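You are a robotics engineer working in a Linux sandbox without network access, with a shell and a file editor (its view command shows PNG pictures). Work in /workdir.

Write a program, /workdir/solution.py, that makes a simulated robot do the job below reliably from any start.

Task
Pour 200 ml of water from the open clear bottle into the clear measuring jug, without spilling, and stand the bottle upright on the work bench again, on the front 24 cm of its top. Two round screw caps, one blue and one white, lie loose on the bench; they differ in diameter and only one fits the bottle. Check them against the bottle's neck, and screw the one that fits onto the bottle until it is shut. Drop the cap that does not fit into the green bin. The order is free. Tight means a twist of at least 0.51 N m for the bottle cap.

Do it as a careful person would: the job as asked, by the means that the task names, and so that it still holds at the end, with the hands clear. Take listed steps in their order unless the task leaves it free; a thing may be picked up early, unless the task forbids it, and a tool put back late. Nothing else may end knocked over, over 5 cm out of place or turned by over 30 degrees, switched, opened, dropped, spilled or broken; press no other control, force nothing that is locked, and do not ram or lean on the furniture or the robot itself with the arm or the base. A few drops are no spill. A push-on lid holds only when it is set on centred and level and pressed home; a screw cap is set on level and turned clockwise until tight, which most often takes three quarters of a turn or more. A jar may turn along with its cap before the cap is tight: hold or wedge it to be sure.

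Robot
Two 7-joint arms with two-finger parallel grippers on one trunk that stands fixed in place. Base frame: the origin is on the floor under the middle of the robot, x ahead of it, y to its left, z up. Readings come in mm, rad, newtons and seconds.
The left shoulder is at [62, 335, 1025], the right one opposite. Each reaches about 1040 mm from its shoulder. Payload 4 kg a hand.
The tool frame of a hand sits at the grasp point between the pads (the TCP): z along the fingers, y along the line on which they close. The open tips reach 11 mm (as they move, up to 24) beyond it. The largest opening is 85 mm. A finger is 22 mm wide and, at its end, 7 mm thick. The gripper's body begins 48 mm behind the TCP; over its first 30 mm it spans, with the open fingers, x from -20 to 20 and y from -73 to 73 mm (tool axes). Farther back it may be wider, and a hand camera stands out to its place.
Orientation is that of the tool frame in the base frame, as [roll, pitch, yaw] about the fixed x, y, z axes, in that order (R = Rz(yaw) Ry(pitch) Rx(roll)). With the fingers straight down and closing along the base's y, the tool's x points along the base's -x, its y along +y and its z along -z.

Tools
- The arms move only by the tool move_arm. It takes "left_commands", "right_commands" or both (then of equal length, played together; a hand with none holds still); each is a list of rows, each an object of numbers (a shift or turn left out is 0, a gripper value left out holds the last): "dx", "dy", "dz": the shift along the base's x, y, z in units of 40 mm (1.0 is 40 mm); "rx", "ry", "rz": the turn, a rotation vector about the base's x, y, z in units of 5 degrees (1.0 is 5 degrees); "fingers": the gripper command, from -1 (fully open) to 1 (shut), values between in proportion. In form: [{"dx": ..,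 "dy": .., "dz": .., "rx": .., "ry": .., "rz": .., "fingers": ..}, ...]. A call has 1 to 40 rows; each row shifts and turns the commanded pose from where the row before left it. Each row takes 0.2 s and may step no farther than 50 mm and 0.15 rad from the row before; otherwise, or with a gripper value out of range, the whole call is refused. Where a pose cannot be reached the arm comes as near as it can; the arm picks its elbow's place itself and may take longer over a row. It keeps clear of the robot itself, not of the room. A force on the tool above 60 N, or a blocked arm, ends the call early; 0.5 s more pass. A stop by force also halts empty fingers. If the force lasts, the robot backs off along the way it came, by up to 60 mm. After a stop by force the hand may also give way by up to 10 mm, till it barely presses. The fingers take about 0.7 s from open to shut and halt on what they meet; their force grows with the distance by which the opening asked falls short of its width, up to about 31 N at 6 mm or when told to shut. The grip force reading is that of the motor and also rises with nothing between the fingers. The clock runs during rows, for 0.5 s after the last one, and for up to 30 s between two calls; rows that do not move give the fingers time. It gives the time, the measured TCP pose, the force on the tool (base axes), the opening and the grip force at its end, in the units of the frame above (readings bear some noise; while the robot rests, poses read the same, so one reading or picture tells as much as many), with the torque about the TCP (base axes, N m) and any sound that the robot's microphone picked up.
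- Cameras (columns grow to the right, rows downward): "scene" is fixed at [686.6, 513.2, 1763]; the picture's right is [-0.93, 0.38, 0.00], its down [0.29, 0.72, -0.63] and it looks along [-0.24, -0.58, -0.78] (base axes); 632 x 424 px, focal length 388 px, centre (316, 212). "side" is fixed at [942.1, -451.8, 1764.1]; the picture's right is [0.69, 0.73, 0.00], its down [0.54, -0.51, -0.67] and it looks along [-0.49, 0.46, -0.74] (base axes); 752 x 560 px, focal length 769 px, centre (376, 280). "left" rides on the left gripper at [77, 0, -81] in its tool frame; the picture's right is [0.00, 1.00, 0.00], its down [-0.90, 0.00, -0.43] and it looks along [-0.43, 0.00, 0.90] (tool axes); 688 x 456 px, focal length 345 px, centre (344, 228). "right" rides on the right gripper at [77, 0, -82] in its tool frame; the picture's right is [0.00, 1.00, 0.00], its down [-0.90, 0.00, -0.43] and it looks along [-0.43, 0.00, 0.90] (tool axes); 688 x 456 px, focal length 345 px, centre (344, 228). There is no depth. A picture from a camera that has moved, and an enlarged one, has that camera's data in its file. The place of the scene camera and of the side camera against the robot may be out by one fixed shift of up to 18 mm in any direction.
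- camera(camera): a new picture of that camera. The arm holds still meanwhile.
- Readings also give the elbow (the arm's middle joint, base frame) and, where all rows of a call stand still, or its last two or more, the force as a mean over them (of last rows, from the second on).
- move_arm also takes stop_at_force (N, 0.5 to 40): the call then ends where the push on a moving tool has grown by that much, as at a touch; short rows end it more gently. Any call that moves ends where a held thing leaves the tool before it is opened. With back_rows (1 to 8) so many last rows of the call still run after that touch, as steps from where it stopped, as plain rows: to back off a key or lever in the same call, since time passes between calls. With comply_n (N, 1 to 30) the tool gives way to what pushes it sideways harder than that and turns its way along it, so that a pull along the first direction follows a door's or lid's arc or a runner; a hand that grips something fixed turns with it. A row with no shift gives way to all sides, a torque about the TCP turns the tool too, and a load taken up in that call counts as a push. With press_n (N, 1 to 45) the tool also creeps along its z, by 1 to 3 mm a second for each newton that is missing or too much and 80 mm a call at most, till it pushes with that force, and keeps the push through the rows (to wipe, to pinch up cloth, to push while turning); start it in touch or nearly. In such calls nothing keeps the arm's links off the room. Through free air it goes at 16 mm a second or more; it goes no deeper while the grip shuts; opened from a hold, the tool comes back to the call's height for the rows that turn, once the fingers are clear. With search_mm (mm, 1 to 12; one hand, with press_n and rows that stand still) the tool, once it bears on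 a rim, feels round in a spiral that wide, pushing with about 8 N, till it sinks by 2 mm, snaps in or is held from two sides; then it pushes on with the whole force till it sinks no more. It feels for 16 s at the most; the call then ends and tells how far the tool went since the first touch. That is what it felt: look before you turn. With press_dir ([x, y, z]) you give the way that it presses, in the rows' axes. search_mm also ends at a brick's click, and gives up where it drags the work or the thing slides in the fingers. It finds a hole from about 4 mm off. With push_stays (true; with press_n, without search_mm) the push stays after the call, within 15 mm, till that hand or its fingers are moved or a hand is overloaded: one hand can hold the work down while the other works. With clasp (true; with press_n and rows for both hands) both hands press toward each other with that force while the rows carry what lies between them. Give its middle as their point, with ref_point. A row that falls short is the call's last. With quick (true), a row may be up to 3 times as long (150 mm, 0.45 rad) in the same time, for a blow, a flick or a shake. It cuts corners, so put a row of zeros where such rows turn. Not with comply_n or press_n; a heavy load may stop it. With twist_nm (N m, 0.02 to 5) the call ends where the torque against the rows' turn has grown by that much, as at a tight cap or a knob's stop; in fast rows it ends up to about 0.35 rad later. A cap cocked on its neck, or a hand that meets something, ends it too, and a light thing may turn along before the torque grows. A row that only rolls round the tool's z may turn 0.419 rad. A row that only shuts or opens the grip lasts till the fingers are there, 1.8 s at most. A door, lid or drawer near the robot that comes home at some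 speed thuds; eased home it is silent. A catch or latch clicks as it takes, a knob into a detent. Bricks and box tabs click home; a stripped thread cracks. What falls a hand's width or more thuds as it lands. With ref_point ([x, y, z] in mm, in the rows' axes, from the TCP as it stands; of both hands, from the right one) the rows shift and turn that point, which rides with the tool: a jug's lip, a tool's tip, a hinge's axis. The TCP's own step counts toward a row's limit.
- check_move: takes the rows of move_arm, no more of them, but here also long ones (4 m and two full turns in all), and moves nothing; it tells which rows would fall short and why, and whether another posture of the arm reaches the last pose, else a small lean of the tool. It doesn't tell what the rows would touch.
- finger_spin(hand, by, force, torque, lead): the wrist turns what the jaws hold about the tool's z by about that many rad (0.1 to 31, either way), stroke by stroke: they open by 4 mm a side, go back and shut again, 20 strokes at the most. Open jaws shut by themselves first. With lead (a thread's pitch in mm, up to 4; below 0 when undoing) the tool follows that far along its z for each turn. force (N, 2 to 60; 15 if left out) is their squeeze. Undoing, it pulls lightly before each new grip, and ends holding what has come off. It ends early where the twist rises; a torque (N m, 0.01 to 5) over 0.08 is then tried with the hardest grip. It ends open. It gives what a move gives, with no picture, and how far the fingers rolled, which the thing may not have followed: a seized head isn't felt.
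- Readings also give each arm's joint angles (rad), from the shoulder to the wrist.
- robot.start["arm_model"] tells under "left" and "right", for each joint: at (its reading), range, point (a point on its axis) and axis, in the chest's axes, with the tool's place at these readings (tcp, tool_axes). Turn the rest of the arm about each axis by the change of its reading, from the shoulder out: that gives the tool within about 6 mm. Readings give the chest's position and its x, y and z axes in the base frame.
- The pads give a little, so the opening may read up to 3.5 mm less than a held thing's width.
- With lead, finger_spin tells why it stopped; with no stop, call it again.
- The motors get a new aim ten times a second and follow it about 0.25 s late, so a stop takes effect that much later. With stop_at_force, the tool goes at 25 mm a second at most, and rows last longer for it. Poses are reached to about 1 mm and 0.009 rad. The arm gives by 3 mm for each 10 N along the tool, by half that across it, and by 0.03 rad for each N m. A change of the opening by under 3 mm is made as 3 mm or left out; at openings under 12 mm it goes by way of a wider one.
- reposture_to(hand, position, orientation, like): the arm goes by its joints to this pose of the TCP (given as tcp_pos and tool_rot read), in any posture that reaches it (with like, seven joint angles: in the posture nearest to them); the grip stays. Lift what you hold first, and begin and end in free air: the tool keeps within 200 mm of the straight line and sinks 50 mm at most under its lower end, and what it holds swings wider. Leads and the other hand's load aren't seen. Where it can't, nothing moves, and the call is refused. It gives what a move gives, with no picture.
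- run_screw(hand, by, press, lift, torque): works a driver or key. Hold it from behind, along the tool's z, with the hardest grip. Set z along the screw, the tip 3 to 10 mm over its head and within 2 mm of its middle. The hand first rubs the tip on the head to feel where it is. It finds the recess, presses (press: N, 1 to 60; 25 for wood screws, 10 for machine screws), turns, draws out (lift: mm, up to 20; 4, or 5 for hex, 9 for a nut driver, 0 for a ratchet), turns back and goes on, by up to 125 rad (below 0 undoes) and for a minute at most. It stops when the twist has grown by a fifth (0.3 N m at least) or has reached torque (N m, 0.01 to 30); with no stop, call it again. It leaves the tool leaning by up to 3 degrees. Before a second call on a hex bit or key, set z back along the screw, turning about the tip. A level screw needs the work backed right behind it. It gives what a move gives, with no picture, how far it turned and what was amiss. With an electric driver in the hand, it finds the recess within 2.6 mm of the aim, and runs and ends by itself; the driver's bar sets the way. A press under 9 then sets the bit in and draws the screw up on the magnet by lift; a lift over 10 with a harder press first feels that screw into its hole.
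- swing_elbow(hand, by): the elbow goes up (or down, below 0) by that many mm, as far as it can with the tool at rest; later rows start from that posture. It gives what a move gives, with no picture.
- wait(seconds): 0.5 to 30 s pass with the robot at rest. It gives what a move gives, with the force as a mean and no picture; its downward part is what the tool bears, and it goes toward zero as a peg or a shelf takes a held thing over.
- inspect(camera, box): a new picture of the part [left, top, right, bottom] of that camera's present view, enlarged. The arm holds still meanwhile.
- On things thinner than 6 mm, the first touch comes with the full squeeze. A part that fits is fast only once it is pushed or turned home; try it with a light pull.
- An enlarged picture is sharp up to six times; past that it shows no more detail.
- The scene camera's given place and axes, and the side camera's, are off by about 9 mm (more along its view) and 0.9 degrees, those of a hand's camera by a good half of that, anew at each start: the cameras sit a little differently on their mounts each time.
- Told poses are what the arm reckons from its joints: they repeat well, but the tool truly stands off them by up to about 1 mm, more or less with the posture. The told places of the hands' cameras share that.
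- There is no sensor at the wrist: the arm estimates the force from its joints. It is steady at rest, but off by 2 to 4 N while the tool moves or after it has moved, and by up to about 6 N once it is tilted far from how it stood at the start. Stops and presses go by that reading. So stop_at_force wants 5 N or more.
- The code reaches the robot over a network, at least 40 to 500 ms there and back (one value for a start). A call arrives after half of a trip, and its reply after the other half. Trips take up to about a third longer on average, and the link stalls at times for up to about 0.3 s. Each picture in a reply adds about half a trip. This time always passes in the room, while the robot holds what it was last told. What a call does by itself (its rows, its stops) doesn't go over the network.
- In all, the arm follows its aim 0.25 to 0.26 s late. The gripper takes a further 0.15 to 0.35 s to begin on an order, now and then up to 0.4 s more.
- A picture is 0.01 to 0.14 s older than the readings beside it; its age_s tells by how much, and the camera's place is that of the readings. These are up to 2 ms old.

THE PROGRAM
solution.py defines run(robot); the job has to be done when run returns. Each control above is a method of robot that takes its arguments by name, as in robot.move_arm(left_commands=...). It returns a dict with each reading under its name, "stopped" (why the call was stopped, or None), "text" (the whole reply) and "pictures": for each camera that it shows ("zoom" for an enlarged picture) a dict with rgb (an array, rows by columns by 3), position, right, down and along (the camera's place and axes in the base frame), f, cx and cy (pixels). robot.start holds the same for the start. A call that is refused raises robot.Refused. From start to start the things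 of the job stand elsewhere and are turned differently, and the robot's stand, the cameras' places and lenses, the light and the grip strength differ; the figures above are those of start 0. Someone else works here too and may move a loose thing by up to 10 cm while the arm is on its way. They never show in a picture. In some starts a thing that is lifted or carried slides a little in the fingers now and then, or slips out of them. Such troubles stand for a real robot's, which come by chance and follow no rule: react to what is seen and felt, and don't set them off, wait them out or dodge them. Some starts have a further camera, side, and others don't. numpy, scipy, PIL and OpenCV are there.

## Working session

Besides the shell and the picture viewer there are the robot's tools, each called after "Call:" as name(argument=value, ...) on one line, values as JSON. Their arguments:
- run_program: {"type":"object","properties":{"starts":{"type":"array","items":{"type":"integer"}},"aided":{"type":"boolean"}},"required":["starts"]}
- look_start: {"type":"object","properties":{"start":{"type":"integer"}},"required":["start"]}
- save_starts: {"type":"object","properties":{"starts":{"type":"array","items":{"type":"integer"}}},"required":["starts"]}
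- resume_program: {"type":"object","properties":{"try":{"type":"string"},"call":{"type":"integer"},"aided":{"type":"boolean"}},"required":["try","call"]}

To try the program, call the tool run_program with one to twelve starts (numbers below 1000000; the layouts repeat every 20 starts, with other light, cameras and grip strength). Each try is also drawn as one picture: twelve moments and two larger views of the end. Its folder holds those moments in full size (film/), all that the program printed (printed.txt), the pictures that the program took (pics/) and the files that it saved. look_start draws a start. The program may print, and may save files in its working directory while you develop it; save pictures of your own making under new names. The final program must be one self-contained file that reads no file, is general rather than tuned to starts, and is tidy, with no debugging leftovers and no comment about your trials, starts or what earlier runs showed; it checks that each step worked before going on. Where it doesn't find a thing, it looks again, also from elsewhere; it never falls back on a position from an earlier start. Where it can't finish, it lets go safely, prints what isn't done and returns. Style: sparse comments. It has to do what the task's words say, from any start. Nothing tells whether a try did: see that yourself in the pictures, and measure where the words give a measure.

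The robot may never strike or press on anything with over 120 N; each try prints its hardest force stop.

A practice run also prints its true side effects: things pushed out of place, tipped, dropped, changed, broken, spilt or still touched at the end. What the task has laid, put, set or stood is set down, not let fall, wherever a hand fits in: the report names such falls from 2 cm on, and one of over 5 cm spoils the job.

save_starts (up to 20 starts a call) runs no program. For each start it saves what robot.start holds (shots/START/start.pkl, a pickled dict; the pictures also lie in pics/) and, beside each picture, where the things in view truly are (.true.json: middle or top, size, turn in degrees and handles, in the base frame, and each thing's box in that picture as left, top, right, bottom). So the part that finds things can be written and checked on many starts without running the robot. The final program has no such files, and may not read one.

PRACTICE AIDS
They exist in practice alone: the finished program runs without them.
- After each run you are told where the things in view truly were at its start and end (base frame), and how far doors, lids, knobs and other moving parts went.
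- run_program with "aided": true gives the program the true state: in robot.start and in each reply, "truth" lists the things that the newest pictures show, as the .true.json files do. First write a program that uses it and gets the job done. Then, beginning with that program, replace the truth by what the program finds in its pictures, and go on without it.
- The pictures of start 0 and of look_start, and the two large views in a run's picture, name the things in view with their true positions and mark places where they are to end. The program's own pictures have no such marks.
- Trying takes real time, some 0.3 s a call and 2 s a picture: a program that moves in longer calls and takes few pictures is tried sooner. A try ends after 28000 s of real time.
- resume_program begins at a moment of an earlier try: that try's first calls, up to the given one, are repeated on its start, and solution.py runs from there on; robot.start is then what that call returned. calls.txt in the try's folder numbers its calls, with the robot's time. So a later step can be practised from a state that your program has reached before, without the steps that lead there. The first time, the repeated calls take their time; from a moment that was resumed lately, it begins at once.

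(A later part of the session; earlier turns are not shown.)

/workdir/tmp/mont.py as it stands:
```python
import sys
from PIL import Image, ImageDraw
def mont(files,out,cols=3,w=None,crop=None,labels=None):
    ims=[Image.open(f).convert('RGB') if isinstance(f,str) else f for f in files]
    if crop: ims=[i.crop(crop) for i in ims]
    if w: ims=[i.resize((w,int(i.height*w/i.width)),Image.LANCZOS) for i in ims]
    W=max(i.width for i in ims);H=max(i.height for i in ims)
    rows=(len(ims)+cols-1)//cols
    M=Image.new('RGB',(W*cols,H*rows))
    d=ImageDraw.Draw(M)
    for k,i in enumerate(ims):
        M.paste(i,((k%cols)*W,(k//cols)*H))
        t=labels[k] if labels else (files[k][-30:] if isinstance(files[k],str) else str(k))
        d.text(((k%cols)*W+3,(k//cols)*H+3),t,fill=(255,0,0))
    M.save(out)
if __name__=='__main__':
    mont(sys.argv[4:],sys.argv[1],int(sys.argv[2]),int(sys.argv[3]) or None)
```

View /workdir/tmp/m1.png

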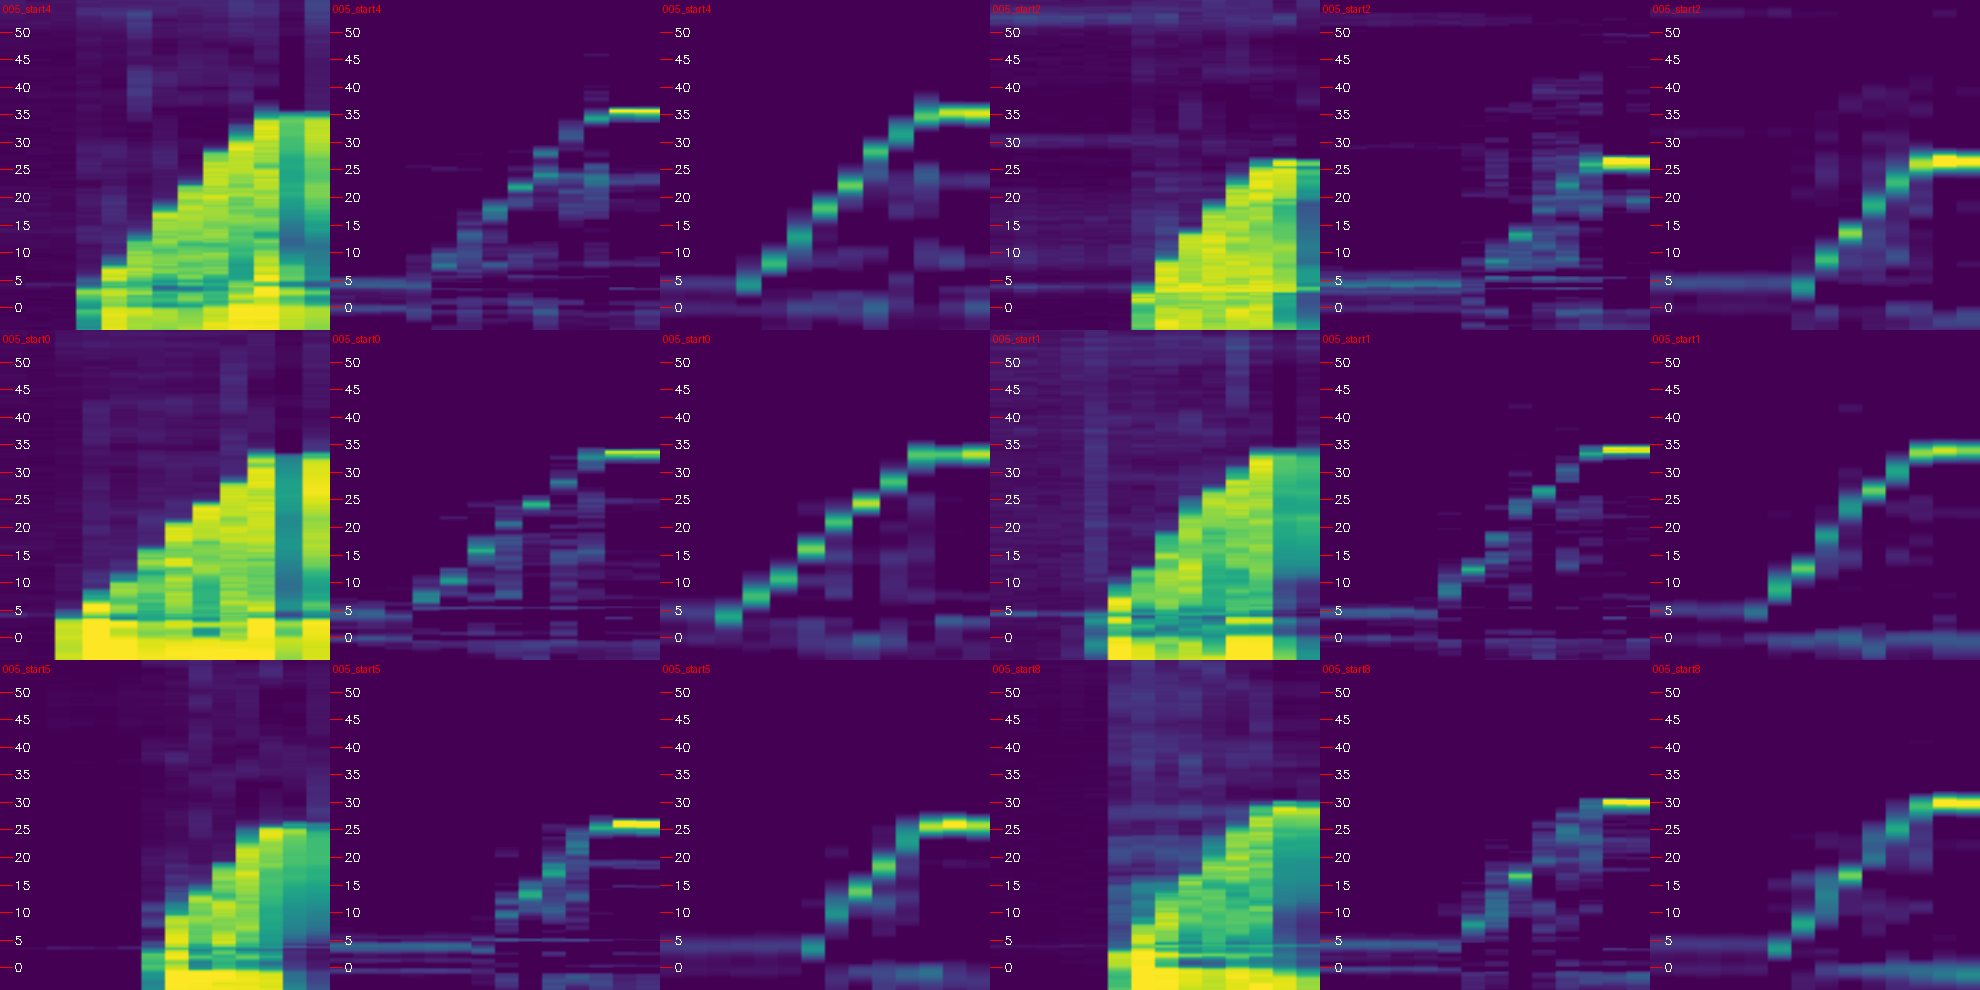

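```bash
cd /workdir; ls; ls dev tmp runs; cat dev/p0_head.py dev/p1_view.py
```

```text
dev
pics
runs
shots
solution.py
start0
tmp
dev:
base.py
calib.py
e1.py
e2.py
e3.py
e4.py
exp_lib.py
kin.py
p0_head.py
p1_view.py
p2_find.py
s1.py

runs:
002_start0
003_start0
004_start1
004_start10
004_start3
004_start7
005_start0
005_start1
005_start2
005_start4
005_start5
005_start8
006_start0
006_start12

tmp:
f1.py
f2.py
f3.py
g1.py
g2.py
g3.py
g4.py
g5.py
g6.py
h1.py
k1.py
k2.py
k3.py
k4.py
lg.py
lg2.py
m1.png
m2.png
mont.py
prof.py
t1.py
t2.py
"""Pours 200 ml into the jug, stands the bottle, screws on the cap that fits and bins the other."""
import itertools
from functools import cached_property

import cv2
import numpy as np
from scipy.optimize import least_squares
from scipy.spatial.transform import Rotation as Rot

UP = np.array([0.0, 0.0, 1.0])
SIDES = ('left', 'right')

# Sizes in mm; outlines are (heights, radii).
BOTTLE_R, BOTTLE_H, NECK_R, COLLAR_R, COLLAR_Z = 36, 198, 18, 21, 180.5
BOTTLE_OUTLINE = (0, 133, 177, BOTTLE_H), (BOTTLE_R, BOTTLE_R, COLLAR_R, COLLAR_R)
JUG_H, JUG_FOOT_R, JUG_RIM_R, JUG_WALL, JUG_FLOOR = 145, 50, 60, 2.2, 4
CAP_H = 16
BIN_SIZE = np.array([160, 115, 60])
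FRONT_STRIP = 240


class Trouble(Exception):
    pass


def norm(v):
    return np.linalg.norm(v, axis=-1)


def unit(v):
    return v / np.maximum(norm(v), 1e-9)[..., None]


def rotv(v):
    return Rot.from_rotvec(v).as_matrix()


def logv(R):
    return Rot.from_matrix(R).as_rotvec()


def toward(heading):
    a = np.radians(heading)
    return np.stack([np.cos(a), np.sin(a), 0 * a], -1)


def aim(heading, dip, roll=0):
    """Tool axes with the fingers toward a heading and dipped below level; at roll 0 the camera is on top."""
    z = toward(heading) * np.cos(np.radians(dip)) - UP * np.sin(np.radians(dip))
    y = toward(heading - 90)
    return rotv(z * np.radians(roll)) @ np.column_stack([np.cross(y, z), y, z])


def circle(r, z, n=48):
    return r * toward(np.arange(n) * 360 / n) + z * UP


def grid(*axes):
    return np.stack(np.meshgrid(*axes, indexing='ij'), -1)


def span(half, step):
    return np.arange(-round(half / step), round(half / step) + 1) * step


def jug_radius(z):
    return JUG_FOOT_R + (JUG_RIM_R - JUG_FOOT_R) * z / JUG_H


def sample(image, uv):
    """The image's values at these pixels; zero outside it."""
    flat = uv.reshape(-1, 2).astype(np.float32)
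    padded = np.resize(flat, (len(flat) // 1024 + 1, 1024, 2))
    out = cv2.remap(image, padded, None, cv2.INTER_LINEAR)
    return out.reshape(-1, *image.shape[2:])[:len(flat)].reshape(uv.shape[:-1] + image.shape[2:])


def blur(image, sigma):
    return cv2.GaussianBlur(np.float32(image), (0, 0), sigma)


class View:
    """A picture with its camera."""

    def __init__(self, pic, fix=np.zeros(6)):
        self.rgb = np.float32(pic['rgb'])
        self.f, self.c = pic['f'], np.array([pic['cx'], pic['cy']]) - 0.5
        axes = Rot.from_matrix(np.column_stack([pic['right'], pic['down'], pic['along']])).as_matrix()
        self.told = np.array(pic['position'], float), axes
        self.correct(fix)

    def correct(self, fix):
        pos, axes = self.told
        self.pos, self.axes = pos + axes @ fix[:3], axes @ rotv(fix[3:])
        return self

    def project(self, P):
        q = (P - self.pos) @ self.axes
        return self.c + self.f * q[..., :2] / np.maximum(q[..., 2:], 1e-3)

    def shows(self, P):
        uv = self.project(P)
        return ((uv > 1) & (uv < np.array(self.rgb.shape[1::-1]) - 2)).all(-1)

    @cached_property
    def grain(self):
        """Direction of the edge at each pixel, as a doubled angle; faint edges count almost like strong ones."""
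        smooth = blur(np.log(self.rgb + 12), 0.9)
        gy, gx = np.gradient(smooth, axis=(0, 1))
        power = (gx * gx + gy * gy).sum(2)
        field = np.dstack([(gx * gx - gy * gy).sum(2), (2 * gx * gy).sum(2)])
        return blur(field / (power + max(4 * np.percentile(power, 30), 6e-5))[..., None], 1.0)

    def tint(self, channel, others):
        own, rest = self.rgb[..., channel], self.rgb[..., others].max(2)
        tint = blur((own - rest) / (own + rest + 20), 0.7)
        return tint - np.median(tint[self.rgb.sum(2) > np.percentile(self.rgb.sum(2), 60)])

    @cached_property
    def blue(self):
        return np.clip(self.tint(2, [0]) / 0.15, 0, 1)

    @cached_property
    def green(self):
        return np.clip(self.tint(1, [0, 2]) / 0.06 - 0.7, 0, 1)

    def along(self, curve):
        """How well edges run along a curve [..., point, 3], at each of its points, from -1 to 1."""
        uv = self.project(curve)
        tx, ty = np.moveaxis(unit(np.gradient(uv, axis=-2)), -1, 0)
        field = sample(self.grain, uv)
        return field[..., 0] * (ty * ty - tx * tx) - field[..., 1] * 2 * tx * ty

    def edges_near(self, image, P, across, reach):
        """Steepest rise of the image within reach (px) of each point: its pixel, the way across, its slope."""
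        uv = self.project(P)
        t = unit(self.project(P + 0.1 * across[0]) - uv)
        n = t[:, ::-1] * [1, -1]
        n *= np.sign(((self.project(P + 0.1 * across[1]) - uv) * n).sum(1))[:, None]
        steps = span(reach, 0.1)
        q = uv[:, None] + n[:, None] * steps[:, None]
        rise = sample(image, q + 0.8 * n[:, None]) - sample(image, q - 0.8 * n[:, None])
        rise = rise if rise.ndim == 2 else norm(rise)
        top = np.maximum(rise - 0.8 * rise.max(1, keepdims=True), 1e-9)
        return uv + n * (top @ steps / top.sum(1))[:, None], n, rise.max(1) * self.shows(P)


def pad_edges():
    """Points on the edges of the open finger pads (tool axes), with the way along and toward the bright side."""
    lines = [((-11, 42.6, -18), (-11, 42.6, 6), (-1, 0, 0)), ((-7, 42.6, PAD[0]), (7, 42.6, PAD[0]), (0, 0, 1)),
             ((11, 45, PAD[1]), (11, 48, PAD[1]), (0, 0, 1)), ((11, PAD[2], -24), (11, PAD[2], 5), (0, 1, 0)),
             ((11, 45, PAD[3]), (11, 48, PAD[3]), (0, 0, 1)), ((11, PAD[4], -24), (11, PAD[4], -8), (0, -1, 0))]
    rows = [(P, unit(b - a), bright) for a, b, bright in np.array(lines)
            for P in np.linspace(a, b, max(5, int(norm(b - a) / 1.5)))]
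    return np.moveaxis(np.concatenate([rows, np.multiply(rows, [1, -1, 1])]), 1, 0)


def calibrate(views, mount):
    """Shift and turn of a hand camera on its mount, from the finger pads that all its pictures show."""
    eye = View(dict(rgb=np.mean([v.rgb for v in views], 0), f=views[0].f, position=mount[0],
                    **dict(zip(('cx', 'cy'), views[0].c + 0.5)), **dict(zip(('right', 'down', 'along'), mount[1].T))))
    grey = eye.rgb.mean(2)
    P, *across = pad_edges()
    n = eye.edges_near(grey, P, across, 1)[1]
    shifts = grid(span(12, 0.8), span(12, 0.8), span(18, 1.2)).reshape(-1, 3)
    uv = eye.project(P - (shifts @ eye.axes.T)[:, None])
    rise = sample(blur(grey, 1.5), uv + 1.5 * n) - sample(blur(grey, 1.5), uv - 1.5 * n)
    x = np.r_[shifts[np.clip(rise, -15, 15).sum(1).argmax()], 0, 0, 0, 0]
    for reach in (4, 2.5, 2, 2):
        seen, n, slope = eye.correct(x[:6]).edges_near(blur(grey, 0.7), P, across, reach)

        def misses(x):
            off = ((eye.correct(x[:6]).project(P) - seen) * n).sum(1) + x[6] * np.clip(slope / 30, 0, 1)
            return np.r_[off * np.clip(slope / 8, 0, 1), x[3:6] / 0.03, x[6]]

        x = least_squares(misses, x, loss='cauchy', f_scale=0.25, x_scale=[1] * 3 + [0.01] * 3 + [1]).x
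    DBG['cal'] = (eye, seen, n, slope, x)
    if np.median(abs(misses(x))) > 0.5:
        raise Trouble('a hand camera does not show the fingers where they should be')
    return x[:6]
```

```bash
cd /workdir; cat dev/p2_find.py; cat tmp/lg2.py; cat tmp/g2.py; cat tmp/g6.py
```

```text
def climb(score, start, steps, rounds=3):
    """Refines a guess on ever finer grids; returns it with its score."""
    best = np.array(start, float)
    for k in range(rounds):
        tries = best + grid(*[span(3, 1) * s / 2.5 ** k if s else [0] for s in steps]).reshape(-1, len(best))
        scores = score(tries)
        best = tries[scores.argmax()]
    return best, scores.max()


def area(centre, half, step):
    half = np.broadcast_to(half, 2)
    return centre + grid(span(half[0], step), span(half[1], step), [0]).reshape(-1, 3)


def in_parts(score, places):
    return np.concatenate([score(part) for part in np.array_split(places, len(places) // 3000 + 1)])


def peaks(places, scores, count, apart):
    scores, found = scores.copy(), []
    for _ in range(count):
        found.append(places[scores.argmax()])
        scores[norm(places[:, :2] - found[-1][:2]) < apart] = -np.inf
    return found


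def outline_score(views, curves):
    return sum(v.along(curves).mean(-1) for v in views)


def showing(views, P):
    """How many of the views show these points, counting those in part."""
    return sum(v.shows(P).mean() for v in views)


def collar_score(views, feet):
    """How much a thin blue ring stands out where the collar of a bottle with this foot would be."""
    ring = feet[:, None] + circle(COLLAR_R - 1, COLLAR_Z, 24)
    total = 0
    for v in views:
        uv = v.project(ring)
        t = unit(np.gradient(uv, axis=-2))
        aside = t[..., ::-1] * [1, -1] * (5.5 * v.f / norm(ring - v.pos))[..., None]
        around = np.maximum(sample(v.blue, uv + aside), sample(v.blue, uv - aside))
        total = total + np.maximum(sample(v.blue, uv) - around, -0.2).mean(-1)
    return total


def jug_score(views, feet):
    rim = outline_score(views, feet[:, None] + circle(JUG_RIM_R - 1, JUG_H, 32))
    floor = outline_score(views, feet[:, None] + circle(jug_radius(JUG_FLOOR) - JUG_WALL, JUG_FLOOR, 32))
    heights = np.linspace(10, JUG_H - 10, 8)[:, None]
    flanks = 0
    for v, sign in itertools.product(views, (1, -1)):
        to_eye = (v.pos - feet) * [1, 1, 0]
        cos = (jug_radius(v.pos[2] - feet[:, 2]) / norm(to_eye))[:, None]
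        out = unit(to_eye) * cos + sign * np.cross(UP, unit(to_eye)) * np.sqrt(np.maximum(1 - cos ** 2, 0))
        line = feet[:, None] + out[:, None] * jug_radius(heights) + heights * UP
        flanks = flanks + v.along(line).mean(-1) * (cos[:, 0] < 0.9)
    return (rim + floor + flanks / 2) / 3


def fit_disc(views, top, r, free):
    """Fits a level circle [x, y, z, r] to the edges near it; free lists what may change."""
    x = np.r_[top, r]
    out = circle(1, 0, 72)
    for reach in (2.5, 1.2, 0.8):
        seen = [v.edges_near(blur(v.rgb, 0.7), x[:3] + x[3] * out, (np.cross(UP, out), out),
                             max(reach * v.f / norm(v.pos - x[:3]), 1.5)) for v in views]

        def misses(values):
            x[free] = values
            return np.concatenate([((v.project(x[:3] + x[3] * out) - uv) * n).sum(1) * np.clip(slope / 12, 0, 1)
                                   for v, (uv, n, slope) in zip(views, seen)])

        misses(least_squares(misses, x[free], loss='cauchy', f_scale=0.4).x)
    return x[:3], x[3]


def bin_score(views, places):
    """Share of the views in which these points show green."""
    green = sum(sample(v.green, v.project(places)) for v in views)
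    return green / np.maximum(sum(v.shows(places) & (sample(v.rgb, v.project(places)).sum(-1) > 150) for v in views), 1)


def millilitres(level):
    r0, r1 = jug_radius(JUG_FLOOR) - JUG_WALL, jug_radius(level) - JUG_WALL
    return np.pi / 3000 * (level - JUG_FLOOR) * (r0 * r0 + r0 * r1 + r1 * r1)


class Gauge:
    """Reads the water in the jug from close-ups, against one taken from the same place while it was empty."""

    LEVELS = np.arange(JUG_FLOOR - 8, 56, 0.2)

    def __init__(self, empty, foot):
        self.empty = empty
        to_eye = empty.pos - foot
        self.facing = np.degrees(np.arctan2(to_eye[1], to_eye[0]))
        near = toward(self.facing + span(75, 3))
        sides = toward(self.facing + np.array([[1], [-1]]) * np.degrees(np.arccos(55 / norm(to_eye[:2]))))
        heights = np.linspace(8, 45, 20)[:, None]
        curves = [(circle(jug_radius(JUG_FLOOR) - JUG_WALL, JUG_FLOOR, 96), 2), (near * (JUG_FOOT_R - 0.5) + 0.4 * UP, 1)]
        curves += [(out * (jug_radius(heights) + dr) + heights * UP, 0.3) for out in sides for dr in (0.3, -JUG_WALL)]

        def score(feet):
            return sum(empty.along(feet[:, None] + curve).mean(-1) * weight for curve, weight in curves) / 4.2

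        places = area(foot, 7, 0.3)
        self.foot, self.fit = climb(score, places[score(places).argmax()], (0.5, 0.5, 0.25))

    def wall(self, angles):
        radii = jug_radius(self.LEVELS) - JUG_WALL
        return self.foot + toward(self.facing + angles) * radii[:, None, None] + self.LEVELS[:, None, None] * UP

    def change(self, view):
        change = blur(np.log(view.rgb + 12) - np.log(self.empty.rgb + 12), 1.3)
        change = abs(change - np.median(change, (0, 1))).max(2)
        return np.clip(change / max(3 * np.percentile(change, 35), 0.02) - 0.6, 0, 1)

    def running(self, view):
        """The level of rough water: the height on the far wall up to which the picture has changed."""
        changed = sample(self.change(view), view.project(self.wall(180 + span(60, 1))))
        DBG['ch'] = changed
        gain = np.cumsum(changed - 0.35, 0)
        sectors = [part.sum(1).argmax() for part in np.array_split(gain, 11, 1)]
        return self.LEVELS[np.sort(sectors)[2:-2]].mean()

    def still(self, view):
        """The level of still water, and how clearly its edge shows."""
        ring = self.wall(span(180, 2))
        edge = (view.along(ring) - np.maximum(self.empty.along(ring), 0) * 0.5).mean(1)
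        DBG['edge'] = edge
        edge[abs(self.LEVELS - self.running(view)) > 5] = -1
        top = np.maximum(edge - 0.8 * edge.max(), 1e-9)
        return top @ self.LEVELS / top.sum(), edge.max()
import pickle,sys,glob,time,os
sys.path.insert(0,'/workdir/tmp')
from mont import mont
from PIL import Image
DBG={}
PAD=[11,7.47,44.0,-26.44,49.07]
for f in sorted(glob.glob('/workdir/dev/p[0-9]_*.py')): exec(compile(open(f).read(),f,'exec'))
np.set_printoptions(precision=2,suppress=True,linewidth=220)
def pose_of(now,s): return np.array(now[s+'_tcp_pos']),Rot.from_euler('xyz',now[s+'_tool_rot']).as_matrix()
def load(run,cal=True):
    start,log=pickle.load(open(f'/workdir/runs/{run}/log.pkl','rb'))
    out={};cur='survey';now=dict(start);T={t['name']:t for t in start.get('truth',[])};allv=[]
    def add(tag,pic,s,now):
        v=View(pic); v.side=s; v.tool=pose_of(now,s) if s in SIDES else None; v.truth=dict(T); v.now=dict(now); v.tag=tag
        out.setdefault(tag,[]).append(v); allv.append(v)
    for s in SIDES: add('start',start['pictures'][s],s,now)
    for n,a,r,dt in log:
        now.update(r); T.update({t['name']:t for t in r.get('truth',[])})
        if n=='tag': cur=a['tag']; out.setdefault(cur,[])
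        elif n in('camera','inspect'): add(cur,list(r['pictures'].values())[0],a['camera'],now)
    out['fix']={};out['cal']={}
    if cal:
      for s in SIDES:
        vs=[v for v in out['start']+out['survey'] if v.side==s][:5]; p,R=vs[0].tool
        fix=calibrate(vs,(R.T@(vs[0].told[0]-p),R.T@vs[0].told[1])); out['fix'][s]=fix; out['cal'][s]=DBG.get('cal')
        for v in allv:
            if v.side==s: v.correct(fix)
    out['all']=allv
    return start,log,out
def truth(k):
    import json; T={}
    for f in glob.glob(f'/workdir/shots/{k%20}/pics/*.true.json'):
        d=json.load(open(f))
        for t in (d if isinstance(d,list) else d.get('things',d)): T[t['name']]=t
    return T
def im(v,flip=False):
    a=v.rgb if hasattr(v,'rgb') else v
    return Image.fromarray(np.ascontiguousarray(np.clip(a[::-1,::-1] if flip else a,0,255).astype('uint8')))
def draw(v,curves,scale=1,flip=False,box=None,col=(255,0,0)):
    a=np.clip(v.rgb,0,255).astype('uint8'); o=np.zeros(2)
    if box is not None: a=a[box[1]:box[3],box[0]:box[2]]; o=np.array(box[:2])
    a=cv2.resize(a,None,fx=scale,fy=scale,interpolation=cv2.INTER_CUBIC)
    for c in curves:
        for u in (v.project(c).reshape(-1,2)+.5-o)*scale-.5:
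            if abs(u).max()<1e4: cv2.circle(a,tuple(np.round(u).astype(int).tolist()),1,col,-1)
    return im(a,flip)
def heat(m,xs,ys,tx,ty,size=(480,480),lim=None):
    if m.ndim==2:
        lo,hi=lim or (m.min(),m.max()); m=cv2.applyColorMap((np.clip((m-lo)/(hi-lo),0,1)*255).astype('uint8'),cv2.COLORMAP_VIRIDIS)[...,::-1]
    a=np.ascontiguousarray(cv2.resize(np.clip(m,0,255).astype('uint8'),size,interpolation=cv2.INTER_LINEAR))
    for t in tx:
        u=int((t-xs[0])/(xs[-1]-xs[0])*size[0]); cv2.line(a,(u,size[1]-12),(u,size[1]),(255,0,0)); cv2.putText(a,f'{t:g}',(u-8,size[1]-15),0,.4,(255,255,255))
    for t in ty:
        u=int((t-ys[0])/(ys[-1]-ys[0])*size[1]); cv2.line(a,(0,u),(12,u),(255,0,0)); cv2.putText(a,f'{t:g}',(14,u+4),0,.4,(255,255,255))
    return Image.fromarray(a)
exec(open('tmp/lg2.py').read())
runs=[r[5:] for r in sorted(glob.glob('runs/00[456]*'))]
I=[]
for r in runs:
    if r=='005_start1' or r=='005_start0': continue
    s,l,o=load(r); T=truth(int(r[9:])); vs=o['start']+o['survey'][:8]; t0=time.time()
    A=area(np.array([590,-40,880.]),(240,480),3); shp=(161,321)
    maps=[]
    sc=in_parts(lambda f:collar_score(vs,f),A); maps.append(sc)
    pk=peaks(A,sc,2,30); res=[climb(lambda f:collar_score(vs,f),p,(1.5,1.5,2)) for p in pk]
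    out=f"{r} bottle {res[0][0]-T['water bottle']['centre']+99*UP} {res[0][1]:.2f} /{showing(vs,res[0][0]+circle(20,180)):.1f} 2nd {res[1][1]:.2f}"
    t1=time.time()
    sc=in_parts(lambda f:jug_score(vs,f),A); maps.append(sc)
    pk=peaks(A,sc,3,15); res=[climb(lambda f:jug_score(vs,f),p,(1.5,1.5,2)) for p in pk]
    out+=f" | jug {res[0][0]-np.r_[T['measuring jug']['centre'][:2],880]} {res[0][1]:.2f} /{showing(vs,res[0][0]+circle(55,70)):.1f} 2nd {res[1][1]:.2f} {res[2][1]:.2f}"
    t2=time.time()
    f=lambda q:np.max([outline_score(vs,q[:,None]+circle(r,16,24)) for r in (20.5,23.5)],0)
    sc=in_parts(f,A); maps.append(sc)
    pk=peaks(A,sc,4,30); res=[climb(f,p,(1.5,1.5,2)) for p in pk]
    out+=" | caps "+' '.join(f"{a.round()} {b:.1f}/{showing(vs,a+circle(22,16)):.1f}" for a,b in res)
    t3=time.time()
    sc=bin_score(vs,A+60*UP); maps.append(sc)
    print(out,np.round([t1-t0,t2-t1,t3-t2],1))
    if len(I)<16: I+=[Image.fromarray((np.clip(m/m.max(),0,1)*255).astype('uint8').reshape(shp)[::-1,::-1]) for m in maps]
mont(I,'tmp/m1.png',4,480)
exec(open('tmp/lg2.py').read())
from scipy.ndimage import gaussian_filter1d as g1, uniform_filter1d as u1
I=[];L=[];E={k:[] for k in 'abcd'}
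for r in ('005_start4','005_start2','005_start0','005_start1','005_start5','005_start8'):
    s,l,o=load(r); T=o['jug0'][0].truth['measuring jug']
    g=Gauge(o['jug0'][0],np.r_[T['centre'][:2],880]-14.5*toward(T['yaw'])); Z=g.LEVELS
    seq=[(t,o[t][0]) for t in o if t.startswith('tilt') and o[t]]+[('jug1',o['jug1'][0]),('jug2',o['jug2'][0])]
    res=[];M=[[],[],[]]
    for t,v in seq:
        rows=sample(g.change(v),v.project(g.wall(180+span(60,1)))).mean(1)
        ring=g.wall(span(180,2)); ed=(v.along(ring)-np.maximum(g.empty.along(ring),0)*.7).mean(1)
        k=np.nonzero(g1(rows,1.5)>.5)[0]; a=Z[k[-1]] if len(k) else 0
        cen=lambda e,f=.7:(lambda top:top@Z/top.sum())(np.maximum(e-f*e.max(),1e-9)*(abs(Z-Z[e.argmax()])<4))
        step=-g1(rows,6,order=1)*15
        b=cen(g1(ed,4)); c=cen(step); d=cen(g1(ed,4)*1.5+step*.7)
        res.append(millilitres(np.array([a,b,c,d]))); M[0].append(rows);M[1].append(ed*2);M[2].append(g1(ed,4)*1.5+step*.7)
    res=np.array(res); print(r); print(res.T.round())
    ok=res[:-2,3]>45; n=np.arange(len(ok))
    for i,kk in enumerate('abcd'):
        p=np.polyfit(n[ok],res[:-2,i][ok],1); E[kk]+=list(res[:-2,i][ok]-np.polyval(p,n[ok])); print('  ',kk,round(p[0]/1.5,1),end='')
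    print()
    for m in M: I.append(heat(np.repeat(np.array(m).T[::-1],10,1),[0,1],Z[::-1],[],range(0,55,5),(330,330),(0,1))); L.append(r)
print({k:np.std(v).round(1) for k,v in E.items()})
mont(I,'tmp/m1.png',6,labels=L)
```

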